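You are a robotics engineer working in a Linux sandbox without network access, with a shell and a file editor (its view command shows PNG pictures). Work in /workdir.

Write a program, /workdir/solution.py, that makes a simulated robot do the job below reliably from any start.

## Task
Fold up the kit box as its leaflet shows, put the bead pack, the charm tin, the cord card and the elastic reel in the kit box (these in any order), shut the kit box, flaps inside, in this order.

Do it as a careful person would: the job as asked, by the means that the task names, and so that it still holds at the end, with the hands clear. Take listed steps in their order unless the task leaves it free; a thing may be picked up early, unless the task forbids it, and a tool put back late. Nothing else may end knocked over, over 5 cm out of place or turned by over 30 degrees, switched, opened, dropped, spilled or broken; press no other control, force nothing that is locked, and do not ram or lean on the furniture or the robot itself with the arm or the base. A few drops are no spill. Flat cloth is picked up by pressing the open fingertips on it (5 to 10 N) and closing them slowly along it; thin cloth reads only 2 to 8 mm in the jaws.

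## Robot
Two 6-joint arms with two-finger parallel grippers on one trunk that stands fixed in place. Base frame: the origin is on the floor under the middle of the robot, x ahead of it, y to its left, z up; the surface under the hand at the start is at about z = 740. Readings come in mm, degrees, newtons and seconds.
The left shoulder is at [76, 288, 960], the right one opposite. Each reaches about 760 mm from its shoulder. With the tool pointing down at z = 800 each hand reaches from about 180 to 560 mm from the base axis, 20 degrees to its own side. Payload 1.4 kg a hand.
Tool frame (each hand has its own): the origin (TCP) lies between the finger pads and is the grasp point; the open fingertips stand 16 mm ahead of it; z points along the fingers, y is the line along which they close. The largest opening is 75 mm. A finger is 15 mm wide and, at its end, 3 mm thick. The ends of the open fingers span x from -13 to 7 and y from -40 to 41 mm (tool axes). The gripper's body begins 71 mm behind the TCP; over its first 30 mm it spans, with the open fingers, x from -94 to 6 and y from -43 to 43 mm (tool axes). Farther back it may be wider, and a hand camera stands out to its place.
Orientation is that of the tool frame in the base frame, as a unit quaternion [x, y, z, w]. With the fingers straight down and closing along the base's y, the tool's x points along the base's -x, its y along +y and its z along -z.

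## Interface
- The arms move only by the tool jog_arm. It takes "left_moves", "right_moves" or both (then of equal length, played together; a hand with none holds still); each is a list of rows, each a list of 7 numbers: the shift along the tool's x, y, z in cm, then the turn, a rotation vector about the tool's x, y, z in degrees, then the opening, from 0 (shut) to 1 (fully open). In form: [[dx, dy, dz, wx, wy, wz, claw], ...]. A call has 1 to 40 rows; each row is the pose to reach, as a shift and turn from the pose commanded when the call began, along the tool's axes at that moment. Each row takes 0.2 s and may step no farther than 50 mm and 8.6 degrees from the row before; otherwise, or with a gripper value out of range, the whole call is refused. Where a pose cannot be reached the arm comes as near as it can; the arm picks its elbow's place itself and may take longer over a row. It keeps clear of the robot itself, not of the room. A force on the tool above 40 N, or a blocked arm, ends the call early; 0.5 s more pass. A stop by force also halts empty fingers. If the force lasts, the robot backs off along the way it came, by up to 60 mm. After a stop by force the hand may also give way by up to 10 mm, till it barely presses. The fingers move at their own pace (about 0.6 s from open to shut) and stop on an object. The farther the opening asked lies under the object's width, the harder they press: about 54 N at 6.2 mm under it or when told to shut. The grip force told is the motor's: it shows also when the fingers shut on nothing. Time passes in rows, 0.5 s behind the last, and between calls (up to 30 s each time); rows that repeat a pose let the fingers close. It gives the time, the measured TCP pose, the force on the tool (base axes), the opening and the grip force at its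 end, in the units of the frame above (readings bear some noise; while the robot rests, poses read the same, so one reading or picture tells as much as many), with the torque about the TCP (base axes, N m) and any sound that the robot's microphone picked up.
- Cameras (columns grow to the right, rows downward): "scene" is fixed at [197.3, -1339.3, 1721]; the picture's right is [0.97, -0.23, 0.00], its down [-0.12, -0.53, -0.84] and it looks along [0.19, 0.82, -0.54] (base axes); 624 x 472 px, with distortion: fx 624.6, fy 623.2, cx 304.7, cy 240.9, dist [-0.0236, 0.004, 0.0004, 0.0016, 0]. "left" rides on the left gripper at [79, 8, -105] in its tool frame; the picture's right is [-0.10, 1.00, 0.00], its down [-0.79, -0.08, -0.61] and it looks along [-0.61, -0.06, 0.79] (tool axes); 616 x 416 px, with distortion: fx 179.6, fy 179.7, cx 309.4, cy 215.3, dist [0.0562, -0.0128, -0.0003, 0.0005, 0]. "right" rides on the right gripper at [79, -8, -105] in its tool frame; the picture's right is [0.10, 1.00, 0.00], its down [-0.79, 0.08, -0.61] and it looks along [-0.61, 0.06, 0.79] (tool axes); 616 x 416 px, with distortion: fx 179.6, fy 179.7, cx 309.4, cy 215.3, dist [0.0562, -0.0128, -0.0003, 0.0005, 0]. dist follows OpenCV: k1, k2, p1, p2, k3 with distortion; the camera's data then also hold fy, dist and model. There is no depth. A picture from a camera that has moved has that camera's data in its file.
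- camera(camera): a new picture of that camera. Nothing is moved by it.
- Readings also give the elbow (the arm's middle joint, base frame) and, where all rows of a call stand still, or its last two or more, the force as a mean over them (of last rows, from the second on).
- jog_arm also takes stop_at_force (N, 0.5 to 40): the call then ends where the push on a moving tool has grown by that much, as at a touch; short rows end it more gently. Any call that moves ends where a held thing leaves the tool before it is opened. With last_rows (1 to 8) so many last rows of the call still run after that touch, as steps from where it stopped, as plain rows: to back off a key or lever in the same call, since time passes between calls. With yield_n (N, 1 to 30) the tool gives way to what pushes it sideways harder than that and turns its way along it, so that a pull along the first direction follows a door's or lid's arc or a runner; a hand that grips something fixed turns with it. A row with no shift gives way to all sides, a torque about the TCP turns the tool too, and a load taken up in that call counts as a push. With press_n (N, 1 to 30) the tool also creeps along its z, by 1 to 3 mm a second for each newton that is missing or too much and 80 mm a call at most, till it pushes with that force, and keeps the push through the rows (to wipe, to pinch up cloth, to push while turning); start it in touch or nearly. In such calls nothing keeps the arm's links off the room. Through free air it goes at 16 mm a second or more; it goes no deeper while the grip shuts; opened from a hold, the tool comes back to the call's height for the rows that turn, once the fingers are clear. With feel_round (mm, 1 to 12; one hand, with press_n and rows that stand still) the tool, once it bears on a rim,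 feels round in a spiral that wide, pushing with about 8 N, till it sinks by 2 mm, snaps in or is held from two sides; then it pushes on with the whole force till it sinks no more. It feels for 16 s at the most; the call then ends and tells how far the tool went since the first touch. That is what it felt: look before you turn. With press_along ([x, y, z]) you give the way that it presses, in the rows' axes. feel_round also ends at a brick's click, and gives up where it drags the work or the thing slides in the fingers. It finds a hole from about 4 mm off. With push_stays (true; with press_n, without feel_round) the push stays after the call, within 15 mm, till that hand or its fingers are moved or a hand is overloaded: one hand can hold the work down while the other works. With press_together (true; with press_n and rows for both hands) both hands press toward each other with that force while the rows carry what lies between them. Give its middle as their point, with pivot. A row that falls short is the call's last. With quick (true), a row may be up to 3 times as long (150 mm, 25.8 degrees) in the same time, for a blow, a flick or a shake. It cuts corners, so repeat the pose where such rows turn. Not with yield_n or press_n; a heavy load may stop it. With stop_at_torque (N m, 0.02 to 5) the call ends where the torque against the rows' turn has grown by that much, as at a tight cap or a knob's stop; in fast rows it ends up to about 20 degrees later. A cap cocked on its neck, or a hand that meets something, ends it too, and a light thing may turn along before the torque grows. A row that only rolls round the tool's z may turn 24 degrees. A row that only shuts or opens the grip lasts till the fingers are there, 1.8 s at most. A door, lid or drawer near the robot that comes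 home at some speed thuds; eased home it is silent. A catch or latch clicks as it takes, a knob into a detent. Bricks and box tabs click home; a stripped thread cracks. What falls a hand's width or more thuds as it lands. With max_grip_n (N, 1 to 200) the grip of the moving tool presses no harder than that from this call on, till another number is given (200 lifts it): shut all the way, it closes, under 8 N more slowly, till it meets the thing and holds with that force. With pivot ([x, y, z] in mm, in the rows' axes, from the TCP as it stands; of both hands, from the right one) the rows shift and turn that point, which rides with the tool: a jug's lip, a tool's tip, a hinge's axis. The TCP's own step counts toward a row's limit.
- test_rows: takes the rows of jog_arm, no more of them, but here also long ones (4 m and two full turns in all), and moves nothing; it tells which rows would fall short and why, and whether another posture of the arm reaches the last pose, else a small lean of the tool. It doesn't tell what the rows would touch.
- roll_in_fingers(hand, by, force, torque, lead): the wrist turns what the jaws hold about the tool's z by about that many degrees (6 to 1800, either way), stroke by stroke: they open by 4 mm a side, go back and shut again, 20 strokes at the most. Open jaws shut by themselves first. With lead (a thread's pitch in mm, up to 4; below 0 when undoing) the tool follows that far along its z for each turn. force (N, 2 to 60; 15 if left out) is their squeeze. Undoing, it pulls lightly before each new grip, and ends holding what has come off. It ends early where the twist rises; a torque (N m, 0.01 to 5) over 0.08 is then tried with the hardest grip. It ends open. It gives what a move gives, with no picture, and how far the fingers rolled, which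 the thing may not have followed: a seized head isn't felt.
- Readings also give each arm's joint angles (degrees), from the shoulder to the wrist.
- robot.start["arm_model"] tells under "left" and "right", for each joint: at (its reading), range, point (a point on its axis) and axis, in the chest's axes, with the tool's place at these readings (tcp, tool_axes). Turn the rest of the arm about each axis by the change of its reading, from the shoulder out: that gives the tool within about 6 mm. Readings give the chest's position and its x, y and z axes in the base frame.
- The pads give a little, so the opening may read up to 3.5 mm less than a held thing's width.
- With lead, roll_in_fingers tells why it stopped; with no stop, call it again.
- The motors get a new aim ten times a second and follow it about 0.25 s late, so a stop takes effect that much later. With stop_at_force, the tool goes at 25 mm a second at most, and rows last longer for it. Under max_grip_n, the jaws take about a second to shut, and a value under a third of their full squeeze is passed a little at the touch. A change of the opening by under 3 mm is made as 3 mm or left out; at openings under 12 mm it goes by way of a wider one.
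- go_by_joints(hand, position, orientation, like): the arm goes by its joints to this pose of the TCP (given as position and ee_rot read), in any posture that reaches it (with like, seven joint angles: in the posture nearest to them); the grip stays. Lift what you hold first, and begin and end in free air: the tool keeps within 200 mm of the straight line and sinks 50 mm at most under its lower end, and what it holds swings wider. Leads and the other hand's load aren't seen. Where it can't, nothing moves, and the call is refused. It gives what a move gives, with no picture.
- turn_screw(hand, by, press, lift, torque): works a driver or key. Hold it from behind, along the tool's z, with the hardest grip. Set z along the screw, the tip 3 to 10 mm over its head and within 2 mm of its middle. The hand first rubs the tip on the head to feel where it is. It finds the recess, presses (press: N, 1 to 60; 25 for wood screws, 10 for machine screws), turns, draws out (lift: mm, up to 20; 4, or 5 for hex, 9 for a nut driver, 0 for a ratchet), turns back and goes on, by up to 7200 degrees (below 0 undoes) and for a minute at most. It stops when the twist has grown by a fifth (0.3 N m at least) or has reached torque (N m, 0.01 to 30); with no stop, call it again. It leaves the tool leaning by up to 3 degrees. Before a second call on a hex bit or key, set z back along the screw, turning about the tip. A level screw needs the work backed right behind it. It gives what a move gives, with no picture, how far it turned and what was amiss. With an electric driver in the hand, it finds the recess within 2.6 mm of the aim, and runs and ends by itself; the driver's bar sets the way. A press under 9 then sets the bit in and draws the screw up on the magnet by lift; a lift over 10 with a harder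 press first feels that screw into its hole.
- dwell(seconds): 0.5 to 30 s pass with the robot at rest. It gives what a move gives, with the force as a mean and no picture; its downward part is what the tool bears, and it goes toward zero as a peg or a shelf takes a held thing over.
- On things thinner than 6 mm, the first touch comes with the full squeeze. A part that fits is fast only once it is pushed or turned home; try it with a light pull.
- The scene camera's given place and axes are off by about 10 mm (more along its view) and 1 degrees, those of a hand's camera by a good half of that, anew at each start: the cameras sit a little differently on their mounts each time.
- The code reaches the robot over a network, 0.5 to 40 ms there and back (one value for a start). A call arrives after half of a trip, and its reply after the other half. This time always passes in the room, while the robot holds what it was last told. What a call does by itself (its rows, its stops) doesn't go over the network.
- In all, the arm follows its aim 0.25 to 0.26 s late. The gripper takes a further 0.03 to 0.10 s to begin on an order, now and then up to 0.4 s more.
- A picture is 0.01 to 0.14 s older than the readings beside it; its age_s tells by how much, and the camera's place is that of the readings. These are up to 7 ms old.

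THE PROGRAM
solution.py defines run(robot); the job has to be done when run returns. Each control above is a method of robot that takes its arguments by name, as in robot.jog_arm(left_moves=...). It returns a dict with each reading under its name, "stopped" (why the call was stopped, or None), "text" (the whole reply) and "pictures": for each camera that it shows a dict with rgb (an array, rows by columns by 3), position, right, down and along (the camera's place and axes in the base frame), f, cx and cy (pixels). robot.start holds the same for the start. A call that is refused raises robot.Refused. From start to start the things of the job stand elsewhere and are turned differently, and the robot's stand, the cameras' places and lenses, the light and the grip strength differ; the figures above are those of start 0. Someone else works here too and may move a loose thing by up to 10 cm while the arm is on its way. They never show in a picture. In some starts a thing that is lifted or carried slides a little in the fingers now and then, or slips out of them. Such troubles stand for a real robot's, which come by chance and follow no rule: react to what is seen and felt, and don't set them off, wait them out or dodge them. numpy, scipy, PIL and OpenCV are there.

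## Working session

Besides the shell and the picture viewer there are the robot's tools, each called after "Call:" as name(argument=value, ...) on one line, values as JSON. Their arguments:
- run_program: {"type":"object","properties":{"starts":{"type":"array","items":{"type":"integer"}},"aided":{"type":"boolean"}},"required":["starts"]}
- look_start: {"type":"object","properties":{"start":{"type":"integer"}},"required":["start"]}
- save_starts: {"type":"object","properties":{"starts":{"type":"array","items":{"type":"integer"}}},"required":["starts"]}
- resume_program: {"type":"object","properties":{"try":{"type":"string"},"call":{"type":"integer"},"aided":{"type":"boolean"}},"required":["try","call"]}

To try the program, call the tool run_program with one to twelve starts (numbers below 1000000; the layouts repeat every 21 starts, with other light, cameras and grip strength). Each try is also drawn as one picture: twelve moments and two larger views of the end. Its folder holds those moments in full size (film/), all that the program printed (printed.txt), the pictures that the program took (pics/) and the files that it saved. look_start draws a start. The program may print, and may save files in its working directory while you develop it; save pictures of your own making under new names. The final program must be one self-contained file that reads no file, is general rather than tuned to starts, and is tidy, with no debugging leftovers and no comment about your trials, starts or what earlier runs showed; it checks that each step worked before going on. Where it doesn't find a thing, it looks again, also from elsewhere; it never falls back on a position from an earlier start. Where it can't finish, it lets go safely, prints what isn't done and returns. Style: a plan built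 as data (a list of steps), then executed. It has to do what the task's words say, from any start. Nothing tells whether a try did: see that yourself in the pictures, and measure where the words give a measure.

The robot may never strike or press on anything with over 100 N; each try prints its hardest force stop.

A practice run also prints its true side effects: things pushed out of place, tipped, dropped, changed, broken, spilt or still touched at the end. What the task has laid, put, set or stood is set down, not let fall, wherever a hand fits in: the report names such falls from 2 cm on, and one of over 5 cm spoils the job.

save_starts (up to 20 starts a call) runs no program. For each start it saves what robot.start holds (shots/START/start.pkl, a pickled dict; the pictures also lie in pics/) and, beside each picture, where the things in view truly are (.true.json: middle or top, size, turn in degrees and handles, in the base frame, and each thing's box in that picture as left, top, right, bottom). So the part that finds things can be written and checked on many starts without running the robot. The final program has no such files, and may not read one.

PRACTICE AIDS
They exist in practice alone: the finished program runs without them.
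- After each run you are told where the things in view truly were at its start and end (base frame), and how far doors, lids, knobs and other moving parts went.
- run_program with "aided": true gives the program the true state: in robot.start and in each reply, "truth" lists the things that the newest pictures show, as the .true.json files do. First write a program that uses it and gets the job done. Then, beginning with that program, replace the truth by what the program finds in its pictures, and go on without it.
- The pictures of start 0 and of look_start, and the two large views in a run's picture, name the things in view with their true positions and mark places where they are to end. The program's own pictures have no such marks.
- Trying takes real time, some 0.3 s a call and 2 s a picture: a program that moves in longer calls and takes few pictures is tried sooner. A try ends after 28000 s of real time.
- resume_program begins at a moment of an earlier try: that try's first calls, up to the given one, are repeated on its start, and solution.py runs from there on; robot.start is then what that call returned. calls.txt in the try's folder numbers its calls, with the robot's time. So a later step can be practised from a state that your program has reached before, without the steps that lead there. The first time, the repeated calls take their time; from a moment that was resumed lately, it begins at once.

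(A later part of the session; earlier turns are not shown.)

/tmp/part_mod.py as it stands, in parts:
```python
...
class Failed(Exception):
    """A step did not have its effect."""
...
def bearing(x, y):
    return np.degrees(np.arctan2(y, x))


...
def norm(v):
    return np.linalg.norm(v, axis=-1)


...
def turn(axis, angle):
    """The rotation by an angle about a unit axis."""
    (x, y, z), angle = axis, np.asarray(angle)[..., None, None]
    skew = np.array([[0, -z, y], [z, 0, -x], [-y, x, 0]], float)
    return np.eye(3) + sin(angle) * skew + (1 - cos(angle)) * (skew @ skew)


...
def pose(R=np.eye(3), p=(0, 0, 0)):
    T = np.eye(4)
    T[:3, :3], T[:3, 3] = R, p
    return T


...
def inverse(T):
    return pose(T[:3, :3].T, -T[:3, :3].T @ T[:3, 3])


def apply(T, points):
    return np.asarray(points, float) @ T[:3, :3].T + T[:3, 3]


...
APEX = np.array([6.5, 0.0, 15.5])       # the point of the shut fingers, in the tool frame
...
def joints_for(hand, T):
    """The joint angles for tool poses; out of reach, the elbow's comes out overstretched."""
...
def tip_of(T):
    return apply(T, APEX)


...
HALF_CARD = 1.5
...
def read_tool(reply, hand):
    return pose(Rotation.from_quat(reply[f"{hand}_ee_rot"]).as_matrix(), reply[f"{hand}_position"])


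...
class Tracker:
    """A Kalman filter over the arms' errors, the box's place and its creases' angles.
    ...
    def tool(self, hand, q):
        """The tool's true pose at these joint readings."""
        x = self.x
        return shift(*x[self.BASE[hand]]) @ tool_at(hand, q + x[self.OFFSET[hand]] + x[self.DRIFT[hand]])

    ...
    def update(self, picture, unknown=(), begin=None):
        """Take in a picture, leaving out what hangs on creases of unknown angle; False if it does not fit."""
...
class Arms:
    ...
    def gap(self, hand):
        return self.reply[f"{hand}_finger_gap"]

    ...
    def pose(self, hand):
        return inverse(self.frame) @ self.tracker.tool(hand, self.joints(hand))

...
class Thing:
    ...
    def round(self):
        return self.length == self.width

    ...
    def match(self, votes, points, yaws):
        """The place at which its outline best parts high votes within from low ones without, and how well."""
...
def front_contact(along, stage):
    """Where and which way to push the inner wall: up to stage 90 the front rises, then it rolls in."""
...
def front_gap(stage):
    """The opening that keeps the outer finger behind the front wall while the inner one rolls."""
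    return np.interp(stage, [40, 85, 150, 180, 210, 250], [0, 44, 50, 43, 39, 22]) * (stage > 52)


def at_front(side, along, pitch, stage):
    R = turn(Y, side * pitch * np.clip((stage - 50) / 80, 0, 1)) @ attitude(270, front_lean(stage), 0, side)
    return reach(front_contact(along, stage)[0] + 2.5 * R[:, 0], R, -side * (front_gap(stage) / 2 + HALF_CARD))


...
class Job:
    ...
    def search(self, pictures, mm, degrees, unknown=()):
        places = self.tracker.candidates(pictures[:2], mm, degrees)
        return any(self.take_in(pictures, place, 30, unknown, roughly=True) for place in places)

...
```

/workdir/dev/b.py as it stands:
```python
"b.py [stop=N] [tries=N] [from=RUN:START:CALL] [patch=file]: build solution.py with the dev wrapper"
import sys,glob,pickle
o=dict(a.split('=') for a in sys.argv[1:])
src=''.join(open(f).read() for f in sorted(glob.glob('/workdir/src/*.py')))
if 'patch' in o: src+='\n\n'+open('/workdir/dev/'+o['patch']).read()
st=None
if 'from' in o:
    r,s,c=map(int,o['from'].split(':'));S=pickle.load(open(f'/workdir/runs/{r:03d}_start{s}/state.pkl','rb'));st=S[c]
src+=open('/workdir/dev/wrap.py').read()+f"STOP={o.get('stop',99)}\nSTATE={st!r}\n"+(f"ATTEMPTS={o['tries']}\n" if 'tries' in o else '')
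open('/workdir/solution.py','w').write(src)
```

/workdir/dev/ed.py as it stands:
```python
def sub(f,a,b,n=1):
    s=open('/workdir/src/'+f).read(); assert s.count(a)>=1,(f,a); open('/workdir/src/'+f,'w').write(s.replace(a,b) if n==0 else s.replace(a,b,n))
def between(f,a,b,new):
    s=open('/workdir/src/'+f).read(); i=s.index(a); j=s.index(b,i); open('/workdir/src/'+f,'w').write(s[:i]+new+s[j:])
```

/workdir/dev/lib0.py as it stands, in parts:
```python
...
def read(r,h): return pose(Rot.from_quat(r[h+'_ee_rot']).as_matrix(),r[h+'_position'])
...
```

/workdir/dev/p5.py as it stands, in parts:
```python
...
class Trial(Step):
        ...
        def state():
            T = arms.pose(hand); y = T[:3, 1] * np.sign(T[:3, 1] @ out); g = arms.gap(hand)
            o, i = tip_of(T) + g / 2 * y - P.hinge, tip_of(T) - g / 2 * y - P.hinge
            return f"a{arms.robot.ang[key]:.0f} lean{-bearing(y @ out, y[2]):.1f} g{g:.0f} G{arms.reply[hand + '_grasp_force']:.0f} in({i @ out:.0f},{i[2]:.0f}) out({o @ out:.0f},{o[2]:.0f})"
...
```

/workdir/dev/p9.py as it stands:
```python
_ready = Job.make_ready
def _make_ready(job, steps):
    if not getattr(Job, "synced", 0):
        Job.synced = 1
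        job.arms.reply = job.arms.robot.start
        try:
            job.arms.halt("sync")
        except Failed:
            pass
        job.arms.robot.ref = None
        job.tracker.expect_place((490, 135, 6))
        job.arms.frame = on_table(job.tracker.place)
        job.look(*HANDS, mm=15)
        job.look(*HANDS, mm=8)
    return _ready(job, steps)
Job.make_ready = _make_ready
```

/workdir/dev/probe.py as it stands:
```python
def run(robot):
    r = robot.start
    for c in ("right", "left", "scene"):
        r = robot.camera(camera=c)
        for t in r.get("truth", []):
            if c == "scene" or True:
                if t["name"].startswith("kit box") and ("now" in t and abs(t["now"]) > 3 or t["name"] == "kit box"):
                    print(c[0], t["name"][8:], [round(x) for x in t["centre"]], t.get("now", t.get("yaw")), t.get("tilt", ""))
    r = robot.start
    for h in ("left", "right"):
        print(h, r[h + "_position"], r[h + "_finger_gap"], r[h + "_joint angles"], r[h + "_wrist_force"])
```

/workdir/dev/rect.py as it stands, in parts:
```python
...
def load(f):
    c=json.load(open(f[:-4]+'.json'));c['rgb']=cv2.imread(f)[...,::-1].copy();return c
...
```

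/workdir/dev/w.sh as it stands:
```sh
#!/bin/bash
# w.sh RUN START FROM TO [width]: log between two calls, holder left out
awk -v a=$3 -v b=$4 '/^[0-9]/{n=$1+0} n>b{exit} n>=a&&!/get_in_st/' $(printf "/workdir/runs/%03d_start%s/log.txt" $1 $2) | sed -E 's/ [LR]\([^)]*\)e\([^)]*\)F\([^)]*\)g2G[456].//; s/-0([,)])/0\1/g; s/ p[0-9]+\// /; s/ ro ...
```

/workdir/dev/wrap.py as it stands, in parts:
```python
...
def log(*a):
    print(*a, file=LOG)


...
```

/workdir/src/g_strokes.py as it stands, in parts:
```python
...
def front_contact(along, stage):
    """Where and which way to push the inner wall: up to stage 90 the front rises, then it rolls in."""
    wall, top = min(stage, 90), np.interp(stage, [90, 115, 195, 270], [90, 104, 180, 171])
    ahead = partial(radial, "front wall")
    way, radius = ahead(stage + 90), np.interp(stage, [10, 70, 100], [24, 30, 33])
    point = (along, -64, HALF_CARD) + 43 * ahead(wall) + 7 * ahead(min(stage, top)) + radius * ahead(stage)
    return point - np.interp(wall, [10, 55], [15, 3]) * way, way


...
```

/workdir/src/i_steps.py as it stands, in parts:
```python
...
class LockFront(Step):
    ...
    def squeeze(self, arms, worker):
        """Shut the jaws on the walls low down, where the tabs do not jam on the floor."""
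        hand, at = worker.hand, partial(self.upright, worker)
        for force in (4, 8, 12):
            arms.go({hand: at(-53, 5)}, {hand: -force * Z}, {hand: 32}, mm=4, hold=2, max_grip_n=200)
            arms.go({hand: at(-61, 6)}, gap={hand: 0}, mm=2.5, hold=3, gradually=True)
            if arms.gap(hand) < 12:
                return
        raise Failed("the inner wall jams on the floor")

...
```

```bash
cd /workdir && grep -n "go_by\|dwell" runs/098_start335/calls.txt | head -12; bash dev/w.sh 101 335 0 400 150 | head -60
```

```text
49:49 79.6 s dwell
121:121 208.6 s dwell
166:166 281.8 s go_by_joints
167:167 282.5 s go_by_joints
290:290 499.0 s go_by_joints
291:291 499.8 s go_by_joints
309:309 519.6 s go_by_joints
310:310 520.3 s go_by_joints
325:325 541.0 s go_by_joints
326:326 541.8 s go_by_joints
329:329 545.2 s go_by_joints
330:330 545.9 s go_by_joints
== 6 raise and lock the front wall @241 426s real 0s
   FAILED sync
   look@245 ok n2 fit88,107 place(505,137,8) 
   look@247 ok n2 fit88,107 place(505,137,8) off(0,0,0;-0.0)
   team@247 [('r', [-1, -35, 25]), ('l', ['right', 90, 15, 42])] margin 5
248 approach/rise L(90,11,99)e(-1,0,-5)g48
249 approach/travel L(96,16,105)e(-1,1,1)g48 R(-39,-138,102)e(-1,-2,-2)
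   look@251 ok n2 fit95,112 place(503,138,8) off(1,-1,0;0.0)
252 pinch L(101,13,16)e(-2,-2,-3)g48
253 pinch/grip L(93,14,13)e(-3,-1,-6)g2G60 RS=89 box(-3,0,0;-0;t0)
254 get_under L(94,20,37)e(-3,2,-5)g2G59 R(-38,-174,47)e(-1,-1,-1) RS=86 box(-2,2,20;1;t6)
255 get_under R(-39,-170,5)e(-2,-2,-3) box(-2,3,20;1;t6)
256 get_under R(-38,-142,6)e(-1,-2,-2) box(-2,3,20;1;t6)
257 get_under R(-38,-135,9)e(-1,6,1)F(0,2,2) fw=10 iw=4 wt=6 RS=92 box(-1,1,5;-0;t2)
258 p1977 R(-38,-134,9)e(-1,7,1)F(0,2,2) box(-2,1,3;-0;t2)
259 f R(-37,-135,23)e(0,3,1)F(0,1,2) fw=16 iw=7 wt=8 box(-1,0,3;0;t2)
260 f R(-38,-130,39)e(0,-1,-4)F(0,1,2) fw=25 box(-1,3,3;0;t2)
261 f R(-36,-119,59)e(1,-1,1)F(0,2,3) LS=81 fw=38 rfe=88 box(-1,2,4;-1;t3)
262 f R(-33,-109,66)e(3,3,5)F(0,2,2)g22 fw=56 box(0,3,4;-1;t3)
263 f R(-33,-94,69)e(2,4,2)F(0,2,1)g38 fw=72 box(0,3,2;-0;t2)
264 f R(-35,-83,69)e(0,0,-1)F(0,2,0)g45 fw=82 RS=89 box(0,3,-1;-1;t0)
265 f R(-34,-72,70)e(-1,4,0)F(0,3,0)g45 lfe=91 fw=91 rfe=90 box(0,3,-1;-1;t0)
266 f R(-32,-65,69)e(0,0,3)F(0,3,-2)g48 iw=12 wt=14 rfe=92 box(1,3,-1;-0;t0)
267 f R(-34,-60,66)e(-2,1,3)F(0,3,-3)g48 lfe=93 wt=23 rfe=96 box(0,3,-1;-0;t0)
268 f R(-34,-51,59)e(-1,5,1)F(0,3,-4)g51 lfe=96 wt=41 rfe=99 box(-1,3,-1;-1;t0)
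269 f R(-35,-47,53)e(-1,4,1)F(0,2,-5)g47 lfe=99 wt=56 box(-1,3,-1;-0;t0)
270 f R(-35,-44,46)e(0,3,1)F(0,0,-5)g44 LS=85 wt=71 rfe=96 box(0,3,-1;-0;t0)
271 f R(-36,-47,34)e(-1,-1,-4)F(0,-1,-6)g41 lfe=94 LS=90 wt=95 rfe=90
272 f R(-38,-53,28)e(-2,-5,-1)F(0,-3,-7)g41G2 iw=27 wt=98
273 f R(-39,-61,20)e(-2,-11,-2)F(0,-5,-6)g32G2 lfe=92 iw=58
274 draw_in/squeeze R(-38,-49,4)e(-3,4,-1)F(0,0,-4)g32G1 iw=54
275 draw_in/squeeze R(-37,-58,5)e(-2,3,-1)g8G59 lfe=90 LS=88 iw=110 wt=70
276 draw_in R(-38,-56,5)e(-3,5,-1)g17G1 fw=89 iw=98 wt=73
277 draw_in/grip_ligh R(-37,-56,13)e(-2,5,-6)g17G1 RS=92 box(0,2,4;1;t3)
278 draw_in/grip_ligh R(-36,-58,17)e(-1,3,-2)g10G5 iw=109 wt=70 box(-1,3,5;1;t4)
279 draw_in R(-39,-55,9)e(-4,6,5)F(0,0,-13)g9G32 RS=89 box(-1,2,-1;1;t0)
280 draw_in R(-39,-56,9)e(-4,5,5)F(0,0,-12)g9G32 box(-1,2,-1;1;t0)
281 draw_in R(-39,-58,8)e(-1,-3,-1)g9G32
282 draw_in/squeeze R(-46,-60,4)e(-11,-7,-1)F(0,0,-4)g32 box(-1,2,-1;1;t0)
283 draw_in/squeeze R(-40,-58,5)e(-5,3,-1)g8G59 iw=111 box(-1,3,-1;1;t0)
284 draw_in R(-40,-56,5)e(-5,5,-1)g18 iw=100 box(-1,3,-1;1;t0)
285 draw_in/grip_ligh R(-38,-55,19)e(-3,6,0)g17 iw=98 RS=92 box(-1,3,5;1;t4)
286 draw_in/grip_ligh R(-38,-59,19)e(-3,2,0)g10G5 iw=110 box(-1,3,5;1;t3)
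287 draw_in R(-43,-56,4)e(-8,5,0)F(0,0,-13)g10G5 iw=102 wt=78 RS=89 box(-1,3,-1;1;t0)
288 draw_in R(-43,-56,4)e(-8,5,0)F(0,0,-12)g9G56 box(-1,3,-1;1;t0)
289 draw_in R(-44,-56,4)e(-1,0,0)g9G57 box(-1,3,0;1;t0)
290 draw_in/squeeze R(-46,-57,4)e(-11,-4,-1)F(0,0,-4)g33 box(-1,3,-1;1;t0)
291 draw_in/squeeze R(-42,-58,5)e(-7,3,-1)g8G58 box(-1,3,0;1;t0)
292 draw_in R(-37,-59,5)e(-2,2,-1)g17 box(-1,4,-1;1;t0)
293 draw_in/grip_ligh R(-36,-60,17)e(-1,1,-2)g17 box(-1,4,-1;1;t0)
294 draw_in/grip_ligh R(-36,-58,18)e(-1,3,-1)g9G23 box(-1,3,0;1;t0)
295 draw_in/grip_ligh R(-34,-60,19)e(1,1,0)g17 box(-1,3,-1;1;t0)
296 draw_in/grip_ligh R(-34,-58,22)e(1,3,3)g9G27 box(-1,3,1;1;t1)
297 draw_in/grip_ligh R(-34,-58,21)e(1,3,2)g17 iw=100 box(-1,3,-1;1;t0)
298 draw_in/grip_ligh R(-35,-58,21)e(0,3,2)g9G29 box(-1,3,0;1;t0)
299 draw_in/grip_ligh R(-34,-58,22)e(1,3,3)g17 box(-1,3,-1;1;t0)
300 draw_in/grip_ligh R(-34,-58,22)e(1,3,3)g9G12 box(-2,3,0;2;t0)
301 draw_in R(-35,-55,10)e(0,6,6)F(0,0,-13)g10G12 wt=81 box(-2,3,-1;2;t0) !! heard: click, click
302 draw_in R(-34,-55,10)e(1,6,6)F(0,0,-12)g9G59 box(-2,3,-1;2;t0)
303 draw_in R(-35,-58,10)e(-1,-3,-1)g9G59 box(-2,3,0;2;t0)
```

```bash
cd /workdir; cp dev/probe.py solution.py; sed -i 's/print(h, r\[h + "_position"\]/print(h, r[h + "_ee_rot"], r[h + "_position"]/; s/for c in ("right", "left", "scene")/for c in ("right",)/' solution.py dev/probe.py; sed -n 1,128p src/b_card.py | sed -n 1,82p; sed -n 205,234p src/a_geometry.py
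```

```text
# ---------------------------------------------------------------- the box's card

HALF_CARD = 1.5


@dataclass
class Panel:
    """A convex piece of the flat blank; it folds up about a crease through `hinge`."""
    parent: str
    hinge: tuple
    outward: tuple
    corners: np.ndarray

    def __post_init__(self):
        self.hinge = np.array([*self.hinge, HALF_CARD], float)
        self.outward = np.array([*self.outward, 0], float)
        self.axis = np.cross(self.outward, Z)
        self.corners = np.array(self.corners, float)
        self.width = ((self.corners - self.hinge[:2]) @ self.outward[:2]).max()
        edges = np.roll(self.corners, -1, 0) - self.corners
        self.normals = unit(edges[:, ::-1] * (1, -1))
        self.bounds = (self.normals * self.corners).sum(1)

    def covers(self, points):
        return (points[..., :2] @ self.normals.T <= self.bounds).all(-1)


def make_panels():
    def both(half):
        return half + [(-x, y) for x, y in half[::-1]]

    panels = {
        "floor": Panel(None, (0, 0), (0, 1), both([(96.5, -64), (96.5, 64)])),
        "front wall": Panel("floor", (0, -64), (0, -1), both([(96.5, -107), (96.5, -64)])),
        "wall top": Panel("front wall", (0, -107), (0, -1), both([(93.5, -114), (93.5, -107)])),
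        "inner wall": Panel("wall top", (0, -114), (0, -1), both([(90.9, -154.8), (93.5, -114)])),
        "back wall": Panel("floor", (0, 64), (0, 1), both([(96, 64), (96, 107)])),
        "lid": Panel("back wall", (0, 107), (0, 1), both([(92, 107), (92, 225)])),
        "flap": Panel("lid", (0, 225), (0, 1), both([(86.9, 225), (74.5, 260)])),
    }
    side = [(96.5, -61), (139.6, -61), (139.6, 61), (96.5, 61)]
    front_ear = [(99, -116.3), (127.8, -116.3), (137.8, -96.2), (137.8, -61), (99, -61)]
    back_ear = [(99, 61), (137.4, 61), (137.4, 93.7), (127, 113.8), (99, 113.8)]
    wing = [(92, 114), (99.2, 116.6), (113.4, 129.9), (126.1, 152.9), (126.1, 206.2), (92, 218.7)]
    for hand, s in SIGN.items():
        for name, parent, (x, y), outward, corners in (
                ("side", "floor", (96.5, 0), (s, 0), side),
                ("front ear", f"{hand} side", (118, -61), (0, -1), front_ear),
                ("back ear", f"{hand} side", (118, 61), (0, 1), back_ear),
                ("wing", "lid", (92, 180), (s, 0), wing)):
            mirrored = (np.array(corners) * (s, 1))[::int(s)]
            panels[f"{hand} {name}"] = Panel(parent, (s * x, y), outward, mirrored)
    return panels


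PANELS = make_panels()
NAMES = list(PANELS)
CREASES = NAMES[1:]


def lineage(name):
    """A panel and those that it hangs on."""
    return [name] + lineage(PANELS[name].parent) if name else []


MOVED_BY = np.array([[crease in lineage(name) for crease in CREASES] for name in NAMES])


def hung_on(creases):
    """Which panels move with any of these creases."""
    return MOVED_BY[:, [CREASES.index(name) for name in creases]].any(1)


def fold(angles):
    """Each panel's place in the box frame, as a motion from where it lies in the flat blank."""
    places = {"floor": np.eye(4)}
    for name in CREASES:
        panel = PANELS[name]
        places[name] = places[panel.parent] @ about(panel.hinge, panel.axis, angles.get(name, 0.0))
    return places


    """The gap between two arms' links, but for that between their hands."""
    apart = norm(one[..., None, :] - other[..., None, :, :]) - BULK[:, None] - BULK
    apart[..., -2:, -2:] = np.inf
    return apart.min((-1, -2))


def attitude(toward, lean, pitch=0.0, side=1):
    """A downward tool whose jaws close along the bearing `toward` and which leans that way.

    The camera sits to the left of that bearing (side 1) or to its right (-1),
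    and the hand also pitches toward the camera.
    """
    upright = np.column_stack([side * Y, side * X, -Z])
    return turn(Z, toward) @ turn(Y, lean) @ upright @ turn(Y, -pitch)


def facing(camera, pitch=0.0):
    """A downward tool with its camera toward a bearing."""
    return attitude(camera - 90, 0.0, pitch)


def reach(point, R, across=0.0):
    """The tool pose that brings the fingers' point, or one beside it along the jaws, to a point."""
    return pose(R, np.asarray(point, float) - R @ (APEX + across * Y))


def tip_of(T):
    return apply(T, APEX)
```

Call:
resume_program(try="098_start335", call=242, aided=true)

```text
start 335: the program ran to its end; ended at 426 s after 1 calls; force stops 0; side effects: kit box inner is still touched; kit box right side is still touched; picture: runs/102_start335/film.png
truly, at the start (base frame, mm): kit box middle [394.0, 210.0, 741.0], turned 39.0 degrees; bead pack middle [288.0, -69.0, 754.0], turned -114.0 degrees; kit box inside top [393.0, 212.0, 743.0], turned 39.0 degrees; charm tin middle [352.0, -98.0, 754.0], turned -114.0 degrees; cord card middle [421.0, -129.0, 754.0], turned -114.0 degrees; elastic reel middle [489.0, -160.0, 754.0], turned -114.0 degrees; beige goods board middle [389.0, -114.0, 743.0], turned -114.0 degrees; kit box left front ear middle [357.0, 68.0, 741.0], turned to -0.0 degrees (shut 90.0, open 0.0); kit box left back ear middle [249.0, 203.0, 741.0], turned to 0.0 degrees (shut 90.0, open 0.0); kit box left side middle [302.0, 136.0, 741.0], turned to 0.0 degrees (shut 90.0, open 0.0); kit box back wall middle [340.0, 277.0, 741.0], turned to -0.0 degrees (shut 90.0, open 0.0); kit box left lid wing middle [204.0, 275.0, 741.0], turned to 0.0 degrees (shut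 90.0, open 0.0); kit box lid middle [290.0, 340.0, 741.0], turned to -0.0 degrees (shut 90.0, open 0.0); kit box front wall middle [448.0, 144.0, 741.0], turned to -0.0 degrees (shut 90.0, open 0.0); kit box inner wall middle [479.0, 105.0, 741.0], turned to -0.0 degrees (shut 90.0, open 0.0); kit box wall top middle [463.0, 124.0, 741.0], turned to -0.0 degrees (shut 90.0, open 0.0)
truly, at the end (base frame, mm): kit box middle [504.0, 135.0, 741.0], turned 7.0 degrees; bead pack middle [288.0, -69.0, 754.0], turned -114.0 degrees; kit box inside top [504.0, 137.0, 743.0], turned 7.0 degrees; charm tin middle [352.0, -98.0, 754.0], turned -114.0 degrees; cord card middle [421.0, -129.0, 754.0], turned -114.0 degrees; elastic reel middle [489.0, -160.0, 754.0], turned -114.0 degrees; kit box right side middle [600.0, 146.0, 763.0], turned to 88.5 degrees (shut 90.0, open 0.0); kit box inner wall middle [510.0, 85.0, 809.0], turned to 13.1 degrees (shut 90.0, open 0.0); kit box wall top middle [511.0, 73.0, 788.0], turned to 17.3 degrees (shut 90.0, open 0.0); kit box right back ear middle [569.0, 205.0, 764.0], turned to 86.5 degrees (shut 90.0, open 0.0); kit box front wall middle [511.0, 72.0, 763.0], turned to 90.8 degrees (shut 90.0, open 0.0); kit box right front ear middle [580.0, 84.0, 764.0], turned to 92.8 degrees (shut 90.0, open 0.0); kit box left front ear middle [439.0, 67.0, 767.0], turned to 92.0 degrees (shut 90.0, open 0.0); kit box back wall middle [494.0, 220.0, 741.0], turned to 0.0 degrees (shut 90.0, open 0.0); kit box left side middle [405.0, 123.0, 763.0], turned to 81.2 degrees (shut 90.0, open 0.0); kit box right lid wing middle [591.0, 316.0, 742.0], turned to 0.8 degrees (shut 90.0, open 0.0)
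truly, parts that move: kit box left front ear turns from 90 (shut) to 0 (open) degrees: -0 at the start, -0 to 92 on the way, 92 at the end; kit box left back ear turns from 90 (shut) to 0 (open) degrees: 0 at the start, 0 to 87.2 on the way, 87.2 at the end; kit box left side turns from 90 (shut) to 0 (open) degrees: 0 at the start, 0 to 81.2 on the way, 81.2 at the end; kit box back wall turns from 90 (shut) to 0 (open) degrees: -0 at the start, -0.3 to 0.9 on the way, 0 at the end; kit box left lid wing turns from 90 (shut) to 0 (open) degrees: 0 at the start, 0 to 0 on the way, 0 at the end; kit box lid turns from 90 (shut) to 0 (open) degrees: -0 at the start, -0 to 0.1 on the way, -0 at the end; kit box front wall turns from 90 (shut) to 0 (open) degrees: -0 at the start, -0 to 90.8 on the way, 90.8 at the end; kit box inner wall turns from 90 (shut) to 0 (open) degrees: -0 at the start, -0 to 13.1 on the way, 13.1 at the end
r  [504, 135, 741] 7.0 0
r right side [600, 146, 763] 88.5 
r inner wall [510, 85, 809] 13.1 
r wall top [511, 73, 788] 17.3 
r right back ear [569, 205, 764] 86.5 
r front wall [511, 72, 763] 90.8 
r right front ear [580, 84, 764] 92.8 
r left front ear [439, 67, 767] 92.0 
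r left side [405, 123, 763] 81.2 
left [0.611, 0.704, -0.236, 0.276] [596.9, 169.3, 764.3] 2.2 [5.6, 69.4, 0.0, 49.1, 48.9, 49.0, -71.5] [4.1, 1.2, 11.0]
right [-0.106, 0.919, 0.306, 0.224] [496.3, 78.7, 845.1] 47.3 [33.8, 49.0, 0.0, 76.6, 13.0, 71.6, 27.6] [8.7, 2.2, 2.4]
```

```bash
cd /workdir && cat > dev/conv.py <<'E'
import pickle,glob,sys
exec(''.join(open(f).read() for f in sorted(glob.glob('/workdir/src/*.py'))))
np.set_printoptions(precision=1,suppress=True,linewidth=200)
def tracker(run,start,call=None):
    S=pickle.load(open(f'/workdir/runs/{run:03d}_start{start}/state.pkl','rb'))
    k=max(S) if call is None else call
    d=pickle.loads(S[k]); t=Tracker.__new__(Tracker); t.__dict__.update(d['tracker']); return t,d
E
cat > /tmp/c.py <<'E'
exec(open('/workdir/dev/conv.py').read())
for run,call in((101,None),(99,None)):
    t,d=tracker(run,335,call)
    ref=d['spy']['ref']
    B=ref@pose(turn(Z,7.0),(504,135,741))
    print(run,'frame',B[:3,3],bearing(*B[:2,0]), t.x[t.OFFSET['right']], t.x[t.BASE['right']], t.x[t.OFFSET['left']], t.x[t.BASE['left']])
    for hand,rot,p,g in(('right',[-0.106, 0.919, 0.306, 0.224],[496.3, 78.7, 845.1],47.3),('left',[0.611, 0.704, -0.236, 0.276],[596.9, 169.3, 764.3],2)):
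        T=read_tool({hand+'_position':p,hand+'_ee_rot':rot},hand)
        P=inverse(B)@t.tool(hand,joints_for(hand,T))
        print(hand,tip_of(P),'fingers',apply(P,APEX+Y*g/2),apply(P,APEX-Y*g/2),'z',P[:3,2])
for st in (100,110,120,130,150,180):
    T=at_front(-1,-15,38,st); print(st,tip_of(T),front_contact(-15,st)[0],T[:3,2],front_gap(st))
E
python3 /tmp/c.py
```

```text
101 frame [495.8 131.9 739. ] 6.228345932256987 [-0.1  1.3 -0.5  4.1 -0.1 -2. ] [5.6 0.6 1.8] [ 0.3 -0.1  0.2  2.8  0.5 -1. ] [-1.2 -1.4 -2.4]
right [-12.1 -54.3  74.5] fingers [-17.6 -34.3  85.9] [ -6.6 -74.2  63. ] z [ 0.4  0.5 -0.8]
left [89.  21.9  1.4] fingers [90.  21.9  1.4] [88.  21.8  1.4] z [-0.  -0.7 -0.8]
99 frame [490.1 135.6 739. ] 6.407815672928497 [-0.1  1.3 -0.2  3.8 -0.1 -2. ] [6.  0.2 3.2] [ 0.3 -0.2  0.7  2.5  0.5 -1.2] [ 0.5 -1.9 -1.1]
right [ -8.  -57.4  75.5] fingers [-13.6 -37.5  87.1] [ -2.5 -77.3  63.9] z [ 0.4  0.5 -0.8]
left [97.1 16.   3.7] fingers [98.1 16.1  3.7] [96.1 16.   3.8] z [-0.  -0.7 -0.8]
100 [-11.9 -80.6  71.1] [-15.  -60.5  84.5] [ 0.3  0.6 -0.8] 45.38461538461539
110 [-10.8 -74.9  70.5] [-15.  -54.2  83.4] [ 0.4  0.5 -0.7] 46.30769230769231
120 [ -9.9 -69.2  68.8] [-15.  -47.8  81.2] [ 0.5  0.5 -0.7] 47.23076923076923
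130 [ -9.  -63.8  66.1] [-15.  -41.8  77.9] [ 0.5  0.5 -0.7] 48.15384615384615
150 [-10.1 -55.8  58. ] [-15.  -31.8  68.3] [ 0.6  0.4 -0.7] 50.0
180 [-13.3 -46.4  43. ] [-15.  -24.2  49.2] [ 0.6  0.3 -0.8] 43.0
```

```bash
cd /workdir && cat > dev/rollstat.py <<'E'
"rollstat.py RUNS: where the finger truly bears on the inner wall in the roll"
import re
exec(open('/workdir/dev/conv.py').read())
rows=[]
for run in sys.argv[1:]:
  for f in sorted(glob.glob(f'/workdir/runs/{int(run):03d}_start*/log.txt')):
    ang={'fw':0,'wt':0,'iw':0}; on=False; pts=[]; team=None; n=0; forces=[]; levers=0
    for l in open(f):
        if l.startswith('== '): on=l.startswith('== 6 ')
        if not on: continue
        if 'FAILED' in l: break
        m=re.search(r"team@\d+ \[\('(.)', \[(-?\d+), (-?\d+), (\d+)\]",l)
        if m: team=(m[1].upper(),int(m[2]),int(m[3]),int(m[4]))
        for k in ang:
            m=re.search(rf' {k}=(-?\d+)',l)
            if m and 'scanned' not in l: ang[k]=int(m[1])
        if re.match(r'\d+ p\d+/roll',l): levers+=1
        if 'roll/follow' in l:
            n+=1
            m=re.search(team[0]+r'\((-?\d+),(-?\d+),(-?\d+)\)e\((-?\d+),(-?\d+),(-?\d+)\)F\((-?\d+),(-?\d+),(-?\d+)\)(?:g(\d+))?',l)
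            if not m: continue
            tip=np.array([int(m[i]) for i in (1,2,3)],float); st=ang['fw']+ang['wt']+ang['iw']
            forces.append(norm([int(m[i]) for i in (7,8,9)]))
            if ang['fw']>=88 and 100<st<215:
                T=at_front(*team[1:],st+3); g=float(m[10] or 0)
                fin=tip+T[:3,:3]@(-team[1]*Y*(g/2+HALF_CARD))
                a=partial(radial,'front wall')
                hinge=np.array([0,-64,1.5])+43*a(ang['fw'])+7*a(ang['fw']+ang['wt'])
                pts.append((st,(fin-hinge)@a(st),(fin-hinge)@a(st+90),a(st+90)[1:],a(st)[1:]))
    if len(pts)>=4:
        A=np.array([p[3] for p in pts]); b=np.array([p[2]+4.5 for p in pts])
        e=np.linalg.lstsq(A,b,rcond=None)[0]
        r=[p[1]-p[4]@e for p in pts]
        rows.append((max(r),np.mean(r),*e,n,max(forces)))
        print(f.split('/')[3],team,'n',n,'lev',levers,'err',e,'r',np.round(r).astype(int),'F',round(max(forces)))
R=np.array(rows); print(len(R),'mean',R.mean(0),'sd',R.std(0))
E
python3 dev/rollstat.py 81 82 84 87 97 99 101 | cut -c1-130
```

```text
081_start148 ('R', -1, 10, 25) n 15 lev 0 err [ 6.6 -1.3] r [36 35 34 33 32 28 25] F 7
081_start150 ('R', -1, -35, 38) n 16 lev 0 err [ 2.7 -2.8] r [32 31 32 32 31 31 30 29 29] F 9
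081_start151 ('R', -1, 35, 38) n 16 lev 0 err [ 4.5 -1.4] r [35 35 35 33 32 28] F 7
081_start152 ('R', -1, -35, 38) n 15 lev 0 err [ 2.7 -2.5] r [33 33 33 32 30 29 27] F 8
081_start153 ('L', 1, -35, 25) n 16 lev 0 err [ 4.6 -2.2] r [34 33 33 33 31 30 28 26] F 8
081_start159 ('R', -1, -35, 38) n 15 lev 0 err [ 5.6 -2.6] r [36 35 34 34 33 30 26] F 7
081_start160 ('R', -1, -35, 25) n 17 lev 0 err [ 7.9 -1.5] r [34 33 32 32 29 27 25] F 7
081_start163 ('L', 1, -35, 25) n 16 lev 0 err [ 4.2 -2.2] r [36 35 35 34 31 29 26 25] F 9
081_start164 ('L', 1, -35, 25) n 15 lev 0 err [ 4.5 -3.7] r [36 37 37 35 32 30] F 6
081_start165 ('R', -1, 35, 25) n 15 lev 0 err [ 4.8 -3.6] r [35 35 34 35 33 31 28] F 8
081_start166 ('R', -1, 10, 38) n 15 lev 0 err [ 2.9 -1.9] r [34 35 34 33 33 32 30] F 7
081_start167 ('R', -1, -15, 25) n 15 lev 0 err [ 6.5 -2.2] r [34 34 33 32 30 29 25] F 8
082_start168 ('R', -1, 10, 38) n 15 lev 0 err [ 3.4 -1.8] r [34 34 33 33 31 30 27] F 7
082_start169 ('R', -1, 10, 25) n 15 lev 0 err [ 6.8 -1.2] r [34 36 34 34 33 32] F 8
082_start170 ('R', -1, -15, 25) n 15 lev 0 err [ 1.5 -0.9] r [36 37 36 36 33 31 27] F 7
082_start175 ('L', -1, -35, 38) n 15 lev 0 err [ 7.4 -3.8] r [36 37 37 36 34 30] F 7
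082_start176 ('R', -1, 35, 38) n 16 lev 0 err [ 1.5 -2. ] r [33 35 34 33 32 31 29 27] F 8
082_start177 ('R', -1, 35, 25) n 15 lev 0 err [ 6.7 -2.2] r [35 34 34 33 31 30 27] F 8
082_start178 ('R', -1, -15, 25) n 16 lev 0 err [ 4.2 -1.5] r [34 34 34 34 31 29 27] F 8
082_start179 ('R', -1, -15, 25) n 15 lev 0 err [ 3.5 -1.8] r [37 38 37 35 35 33] F 7
082_start182 ('R', -1, -15, 25) n 16 lev 0 err [ 5.2 -4.7] r [39 39 37 37 35 32] F 8
082_start183 ('R', -1, 10, 12) n 15 lev 0 err [ 3.7 -2.9] r [39 38 38 38 35 32] F 7
082_start184 ('L', 1, -35, 12) n 16 lev 0 err [ 4.2 -4. ] r [38 35 34 33 31 28 27 22] F 6
082_start188 ('R', -1, 10, 25) n 15 lev 0 err [ 4.1 -5.6] r [37 38 36 37 34 32 26 24] F 8
084_start190 ('R', -1, -15, 25) n 16 lev 0 err [ 4.  -0.6] r [32 32 30 31 29 28 26 25] F 9
084_start201 ('R', -1, 10, 38) n 15 lev 0 err [ 4.2 -1.2] r [32 34 32 31 31 28 26] F 7
084_start202 ('R', -1, -35, 25) n 16 lev 0 err [ 7.8 -1.2] r [36 29 28 27 25 25 23 21] F 8
084_start203 ('R', -1, -35, 25) n 16 lev 0 err [ 6.9 -2.8] r [35 35 35 34 32 29] F 8
084_start204 ('R', -1, -15, 25) n 16 lev 0 err [ 2.6 -1.7] r [35 36 34 34 32 31 29 26] F 6
084_start205 ('R', -1, -15, 38) n 15 lev 0 err [ 2.6 -0.9] r [33 35 33 33 31 30 27] F 8
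084_start206 ('L', 1, -10, 12) n 17 lev 0 err [ 4.7 -3.5] r [35 32 31 30 29 26 24 22] F 7
084_start207 ('R', -1, 35, 25) n 16 lev 0 err [ 7.1 -2.8] r [37 38 38 36 35 32] F 9
084_start208 ('R', -1, -35, 25) n 16 lev 0 err [ 2.8 -3.5] r [32 33 33 32 31 30 29 27 25] F 9
084_start209 ('R', -1, -15, 38) n 15 lev 0 err [ 5.6 -1.9] r [33 35 33 32 31 27 25] F 7
084_start211 ('R', -1, 35, 25) n 16 lev 0 err [ 8.  -1.5] r [37 36 35 34 33 31] F 8
084_start219 ('R', -1, 35, 25) n 16 lev 0 err [7.2 0.2] r [34 30 30 28 28 27 25] F 8
087_start205 ('R', -1, -15, 38) n 15 lev 0 err [ 4.3 -1.2] r [32 33 33 32 30 27 27] F 8
087_start300 ('R', -1, -35, 38) n 15 lev 0 err [ 2.6 -1.5] r [33 33 33 32 30 29 28] F 8
087_start301 ('L', -1, -35, 38) n 16 lev 0 err [ 8.8 -1.8] r [35 35 34 33 31] F 7
087_start302 ('R', -1, 35, 38) n 15 lev 0 err [ 3.2 -2.4] r [36 37 36 35 33 30 27] F 7
087_start303 ('R', -1, 35, 25) n 15 lev 0 err [ 5.3 -2.5] r [36 37 36 35 34 30 27] F 7
087_start304 ('R', -1, -15, 25) n 16 lev 0 err [ 4.2 -2.5] r [34 35 34 33 32 30 29 25] F 8
087_start305 ('R', -1, -15, 25) n 16 lev 0 err [ 3.6 -2.8] r [32 34 33 32 30 28 27 24] F 9
087_start306 ('R', -1, -35, 25) n 15 lev 0 err [ 3.1 -1.1] r [38 38 37 36 33 31 29] F 7
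087_start307 ('R', -1, -35, 12) n 15 lev 0 err [ 3.8 -3.5] r [38 36 36 35 34 31 28] F 7
087_start308 ('R', -1, 10, 38) n 15 lev 0 err [ 6.8 -1.9] r [35 36 35 34 33 29 27] F 7
087_start309 ('R', -1, -15, 25) n 16 lev 0 err [ 4.7 -1.3] r [34 33 33 32 30 28 25] F 8
087_start310 ('R', -1, -15, 38) n 15 lev 0 err [ 3.4 -2.1] r [34 35 33 32 32 28 29] F 7
097_start315 ('R', -1, -15, 38) n 15 lev 0 err [ 5.  -1.8] r [34 33 33 31 29 27 26] F 8
097_start316 ('R', -1, 10, 38) n 16 lev 0 err [ 6.4 -1.8] r [33 34 34 33 31 29 27 24] F 7
097_start317 ('R', -1, -15, 25) n 15 lev 0 err [5.4 0.6] r [34 35 34 33 31 30 27] F 7
097_start318 ('R', -1, -35, 38) n 16 lev 0 err [ 7.4 -1.5] r [33 33 33 31 29 29 25] F 7
097_start319 ('R', -1, 35, 38) n 15 lev 0 err [ 2.1 -1.9] r [34 35 34 34 31 29 28] F 7
097_start320 ('R', -1, -15, 38) n 15 lev 0 err [ 3.5 -1.5] r [34 33 33 33 31 30 26] F 7
097_start321 ('R', -1, -35, 38) n 15 lev 0 err [ 3.2 -1.4] r [38 38 38 36 35 32 27] F 7
097_start322 ('L', -1, -35, 38) n 16 lev 0 err [ 8.8 -2.4] r [34 35 34 33 32 26] F 8
097_start323 ('R', -1, 35, 38) n 15 lev 0 err [ 4.  -1.4] r [36 36 35 34 33 30] F 8
097_start324 ('R', -1, -35, 25) n 16 lev 0 err [ 5.5 -1.2] r [32 33 32 31 29 27 25] F 9
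097_start325 ('R', -1, -15, 25) n 15 lev 0 err [ 2.6 -1.6] r [38 40 38 38 35 31 30] F 7
097_start326 ('R', -1, -35, 25) n 15 lev 0 err [ 3.3 -2. ] r [35 36 35 35 32 29 26] F 7
099_start335 ('R', -1, -15, 38) n 15 lev 0 err [ 5. -2.] r [34 35 34 33 31 29 26] F 8
61 mean [35.4 32.2  4.7 -2.1 15.5  7.6] sd [1.7 2.  1.8 1.1 0.6 0.7]
```

```bash
cd /workdir && python3 - <<'E'
import sys; sys.path.insert(0,'dev')
from ed import *
sub('g_strokes.py',"np.interp(stage, [10, 70, 100], [24, 30, 33])","np.interp(stage, [10, 70, 150, 200], [24, 28, 28, 33])")
sub('i_steps.py',"""            if arms.gap(hand) < 12:
                return
""","""            if arms.gap(hand) < 5:
                raise Failed("the inner wall is not between the fingers")
            if arms.gap(hand) < 12:
                return
""")
E
sed -i 's/job.tracker.expect_place((490, 135, 6))/job.tracker.expect_place(P9)/; s/job.look(\*HANDS, mm=15)/job.look(*HANDS, mm=15, unknown=steps[0].ranges)/; s/job.look(\*HANDS, mm=8)/job.tracker.expect_angles({"left side": 80, "right side": 82}); steps[0].take_stock(job)/' dev/p9.py; echo "P9 = (495, 140, 6)" >> dev/p9.py; python3 dev/b.py stop=7 tries=2 from=99:335:241 patch=p9.py
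```

```text
(no output)
```

Call:
resume_program(try="098_start335", call=312, aided=true)

```text
start 335: the program ran to its end; ended at 632 s after 87 calls; force stops 0; side effects: none; picture: runs/103_start335/film.png
truly, at the start (base frame, mm): kit box middle [394.0, 210.0, 741.0], turned 39.0 degrees; bead pack middle [288.0, -69.0, 754.0], turned -114.0 degrees; kit box inside top [393.0, 212.0, 743.0], turned 39.0 degrees; charm tin middle [352.0, -98.0, 754.0], turned -114.0 degrees; cord card middle [421.0, -129.0, 754.0], turned -114.0 degrees; elastic reel middle [489.0, -160.0, 754.0], turned -114.0 degrees; beige goods board middle [389.0, -114.0, 743.0], turned -114.0 degrees; kit box left front ear middle [357.0, 68.0, 741.0], turned to -0.0 degrees (shut 90.0, open 0.0); kit box left back ear middle [249.0, 203.0, 741.0], turned to 0.0 degrees (shut 90.0, open 0.0); kit box left side middle [302.0, 136.0, 741.0], turned to 0.0 degrees (shut 90.0, open 0.0); kit box back wall middle [340.0, 277.0, 741.0], turned to -0.0 degrees (shut 90.0, open 0.0); kit box left lid wing middle [204.0, 275.0, 741.0], turned to 0.0 degrees (shut 90.0, open 0.0); kit box lid middle [290.0, 340.0, 741.0], turned to -0.0 degrees (shut 90.0, open 0.0); kit box front wall middle [448.0, 144.0, 741.0], turned to -0.0 degrees (shut 90.0, open 0.0); kit box inner wall middle [479.0, 105.0, 741.0], turned to -0.0 degrees (shut 90.0, open 0.0); kit box wall top middle [463.0, 124.0, 741.0], turned to -0.0 degrees (shut 90.0, open 0.0)
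truly, at the end (base frame, mm): kit box middle [497.0, 185.0, 742.0], turned 7.0 degrees; bead pack middle [288.0, -69.0, 754.0], turned -114.0 degrees; kit box inside top [496.0, 187.0, 743.0], turned 7.0 degrees; charm tin middle [352.0, -98.0, 754.0], turned -114.0 degrees; cord card middle [421.0, -129.0, 754.0], turned -114.0 degrees; elastic reel middle [489.0, -160.0, 754.0], turned -114.0 degrees; kit box wall top middle [504.0, 125.0, 785.0], turned to 79.9 degrees (shut 90.0, open 0.0); kit box left front ear middle [435.0, 116.0, 764.0], turned to 89.5 degrees (shut 90.0, open 0.0); kit box inner wall middle [504.0, 128.0, 765.0], turned to 98.9 degrees (shut 90.0, open 0.0); kit box front wall middle [505.0, 121.0, 763.0], turned to 89.4 degrees (shut 90.0, open 0.0); kit box right side middle [593.0, 197.0, 763.0], turned to 88.9 degrees (shut 90.0, open 0.0); kit box right back ear middle [561.0, 256.0, 763.0], turned to 86.3 degrees (shut 90.0, open 0.0); kit box left side middle [400.0, 173.0, 763.0], turned to 88.6 degrees (shut 90.0, open 0.0); kit box right front ear middle [573.0, 133.0, 764.0], turned to 89.5 degrees (shut 90.0, open 0.0); kit box back wall middle [486.0, 270.0, 742.0], turned to -0.0 degrees (shut 90.0, open 0.0); kit box left back ear middle [417.0, 238.0, 764.0], turned to 86.9 degrees (shut 90.0, open 0.0)
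truly, parts that move: kit box left front ear turns from 90 (shut) to 0 (open) degrees: -0 at the start, -0 to 99 on the way, 89.5 at the end; kit box left back ear turns from 90 (shut) to 0 (open) degrees: 0 at the start, 0 to 87.2 on the way, 86.9 at the end; kit box left side turns from 90 (shut) to 0 (open) degrees: 0 at the start, 0 to 90.2 on the way, 88.6 at the end; kit box back wall turns from 90 (shut) to 0 (open) degrees: -0 at the start, -0.2 to 1.2 on the way, -0 at the end; kit box left lid wing turns from 90 (shut) to 0 (open) degrees: 0 at the start, 0 to 0 on the way, 0 at the end; kit box lid turns from 90 (shut) to 0 (open) degrees: -0 at the start, -0 to 1 on the way, 1 at the end; kit box front wall turns from 90 (shut) to 0 (open) degrees: -0 at the start, -0.1 to 90.6 on the way, 89.4 at the end; kit box inner wall turns from 90 (shut) to 0 (open) degrees: -0 at the start, -2.4 to 109.3 on the way, 98.9 at the end
raise and lock the front wall: the inner wall is not between the fingers
```

```bash
cd /workdir && bash dev/w.sh 103 335 0 312 150 | head -70; bash dev/w.sh 103 335 313 400 150 | head -12
```

```text
== 6 raise and lock the front wall @241 426s real 0s
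   FAILED sync
   look@245 ok n2 fit95,148 place(491,157,8) 
246 review/rise R(-16,-96,102)e(0,0,-1)g19
   look@248 ok n2 fit61,91 place(493,158,7) off(-2,-1,0;0.7)
249 view/rise L(97,16,121)e(-1,0,0)g64 R(-16,-98,120)e(0,-1,-1)g19
250 view/travel L(-102,87,169)e(0,1,-2)g75 R(-176,-310,170)e(-2,-1,-1)g75
   look@252 ok n2 fit89,111 place(488,156,8) off(6,2,0;-0.4)
253 view/travel L(-15,37,120)e(-2,1,-1)g75 R(-73,-191,129)e(1,-3,-2)g75
   look@255 ok n2 fit112,134 place(489,158,8) off(-1,-2,0;-0.0)
256 look/travel L(99,16,115)e(-5,1,-6)g64 R(-16,-98,117)e(-3,-1,-3)g18
   scanned fw=24(24) wt=54(44) iw=0(9)
   team@256 [('r', [-1, -15, 38]), ('l', ['right', 90, 15, 42])] margin 7
257 approach/rise L(100,13,118)e(1,-3,-2)g64 R(-18,-100,118)e(-2,-1,-3)g18
258 approach/travel L(96,13,118)e(-1,-2,-3)g48 R(-21,-137,109)e(-4,-1,-12)
   look@260 ok n2 fit65,98 place(491,157,7) off(-2,1,0;0.5)
261 pinch L(96,15,20)e(-2,0,1)g48
262 pinch/grip L(96,13,22)e(0,-2,3)g2G59 RS=90
263 p1979
264 take_up R(-58,-119,90)e(-1,1,-2)g75
265 take_up R(-34,-76,28)e(-1,-1,-3)g75
266 take_up R(-31,-50,44)e(1,-9,-8)F(0,3,0)g75G2 fw=62 rfe=88
267 take_up/steer R(-31,-43,48)e(1,-2,-3)F(0,5,1)g75G3 fw=75
268 take_up/steer R(-32,-42,49)e(0,-1,-3)F(0,5,1)g75G3 wt=42
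269 take_up R(-16,-38,71)e(10,12,27)F(0,4,0)g46 fw=87 iw=5 wt=40 box(1,7,-1;0;t0) !! stopped in row 5 (right hand): the held thing left the tool; the 
272 take_up R(-17,-36,69)e(9,14,26)F(0,4,0)g46 box(1,7,-1;0;t0)
273 take_up R(-17,-29,68)e(8,20,26)F(0,4,-2)g46 lfe=98 fw=91 wt=51 rfe=90 box(1,7,-1;0;t0)
274 take_up R(-14,-24,65)e(8,23,26)F(0,4,-5)g46 wt=56 box(1,7,-1;0;t0)
275 take_up R(-11,-24,60)e(8,22,25)F(0,2,-5)g43 box(1,7,-1;0;t0)
276 take_up R(-8,-36,53)e(8,10,22)F(0,1,-5)g40 lfe=89 fw=79 wt=54 box(1,7,-1;0;t0)
277 take_up R(-18,-76,9)e(-3,-28,-20)F(0,0,-5)g36G2 fw=31 iw=11 wt=51 rfe=86 box(1,7,-1;0;t0)
278 f R(-16,-79,12)e(1,-29,-7)F(0,-5,-5)g31G6 iw=6 wt=55 box(1,7,-1;0;t0)
279 draw_in/squeeze R(-19,-83,12)e(-4,-30,7)F(0,0,-4)g30G3 fw=35
280 draw_in/squeeze R(-15,-63,35)e(0,-2,29)g3G27 fw=89 iw=0 wt=3 rfe=90
   FAILED the inner wall is not between the fingers
281 let_go L(94,18,15)e(-4,2,-6)g19 R(-16,-66,34)e(0,-3,-1)g21 fw=56 iw=3 wt=22 RS=85 rfe=85 box(-1,20,0;-0;t0)
282 let_go/rise L(88,17,116)e(-6,0,-3)g19 R(-14,-69,117)e(2,-3,-3)g21 fw=50 box(-1,22,0;-0;t0)
285 review/rise L(86,18,117)e(-1,1,-3)g19 R(-14,-67,122)e(-1,1,2)g21 box(-1,22,0;-0;t0)
   look@287 BAD n2 fit47,86 place(492,165,7) 
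   look@287 ok n2 fit68,84 place(487,187,7) off(1,0,0;0.6)
   scanned fw=48(50) wt=28(22) iw=0(3)
   team@287 [('r', [-1, -35, 38]), ('l', ['right', 90, 23, 42])] margin 9
288 approach/rise L(89,-2,135)e(0,1,0)g19 R(-11,-90,137)e(0,0,2)g21
289 approach/travel L(98,22,135)e(2,-1,0)g48 R(-36,-137,135)e(2,0,0)
   look@291 ok n2 fit39,73 place(491,188,7) off(-4,-1,0;-0.3)
292 pinch L(98,23,18)e(0,0,-1)g48
293 pinch/grip L(96,22,17)e(0,-1,-2)g2G59 RS=90 rfe=87 box(3,0,0;-1;t0)
294 get_under L(98,27,41)e(1,1,-1)g2G59 R(-44,-175,42)e(-7,-2,-6) RS=86 rfe=85 box(4,2,19;-0;t6)
295 get_under R(-39,-171,9)e(-1,-2,1) box(4,2,19;-0;t6)
296 get_under R(-38,-141,7)e(-1,0,-1) box(4,3,19;-0;t6)
297 get_under R(-42,-128,15)e(-5,12,7)F(0,2,2) RS=89 box(-4,-5,0;-1;t1)
298 p1979 R(-42,-128,15)e(-4,12,7)F(0,2,2) box(-4,-5,-1;-1;t0)
299 f R(-37,-126,36)e(0,12,14)F(0,1,2)
300 f R(-36,-116,60)e(1,2,4)F(0,0,1)
301 f R(-34,-108,65)e(3,1,4)F(0,0,1)g25 fw=54
302 f R(-32,-97,65)e(2,0,1)F(0,0,0)g39 fw=63 iw=4 wt=29 rfe=87
303 f R(-32,-86,65)e(1,-1,-1)F(0,1,0)g44 fw=72 wt=32
304 f R(-31,-77,67)e(0,3,1)F(0,2,0)g44 fw=78 wt=33
305 f R(-30,-64,65)e(0,6,1)F(0,3,-1)g47 fw=85 iw=7 wt=39 rfe=89
306 f R(-30,-56,60)e(0,6,2)F(0,2,-2)g50 lfe=92 fw=88 iw=9 wt=47 box(2,2,-1;-1;t0)
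307 f R(-33,-51,54)e(-2,6,1)F(0,1,-3)g47 lfe=98 fw=91 iw=12 wt=55
308 f R(-33,-49,50)e(0,1,3)F(0,0,-3)g44 LS=84 iw=15 wt=64 box(2,0,-1;-1;t0)
309 f R(-35,-47,43)e(-1,1,2)F(0,0,-4)g42 LS=87 wt=77
310 f R(-34,-49,35)e(0,-3,0)F(0,-1,-4)g42 lfe=96 LS=90 iw=18 wt=90
311 f R(-35,-52,30)e(0,-5,1)F(0,-3,-6)g39 lfe=93 iw=27 wt=95
312 f R(-37,-61,19)e(-1,-12,-4)F(0,-4,-6)g34G1 iw=56 box(2,-2,-1;-1;t0)
313 f R(-35,-60,14)e(2,-5,0)F(0,-6,-3)g22G3 lfe=90 fw=88 iw=62 box(4,-3,-1;0;t0)
314 draw_in/squeeze R(-37,-50,4)e(-2,3,-1)F(0,0,-4)g32G2 iw=58 wt=92 box(2,-2,-1;-0;t0)
315 draw_in/squeeze R(-35,-59,5)e(0,2,-1)g9G39 LS=88 iw=109 wt=71 box(2,3,-1;-0;t0)
316 draw_in R(-35,-60,4)e(0,1,-2)g16 iw=107 box(2,3,-1;-0;t0)
317 draw_in/grip_ligh R(-36,-56,16)e(-1,5,-3)g17G2 iw=97 box(2,3,2;-0;t1)
318 draw_in/grip_ligh R(-36,-58,18)e(-1,3,-1)g9G7 iw=109 RS=91 box(3,4,3;-0;t2)
319 draw_in R(-38,-55,6)e(-3,6,2)F(0,0,-10)g10G8 iw=100 wt=80 RS=89 box(3,4,-1;-0;t0) !! heard: click, click
320 draw_in R(-38,-56,6)e(-3,5,2)F(0,0,-10)g9G58 box(3,4,-1;-0;t0)
321 draw_in R(-38,-58,5)e(0,-3,0)g9G58 box(3,4,0;-0;t0)
322 draw_in R(-35,-55,10)e(3,0,4)g30 box(3,4,0;-0;t0)
323 draw_in R(-33,-62,81)e(2,-1,-4)g30 box(3,4,0;-0;t0)
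324 ease L(95,27,17)e(-2,-2,1)g2G59 R(-31,-62,82)e(2,0,1)g30 box(3,4,0;-0;t0)
```

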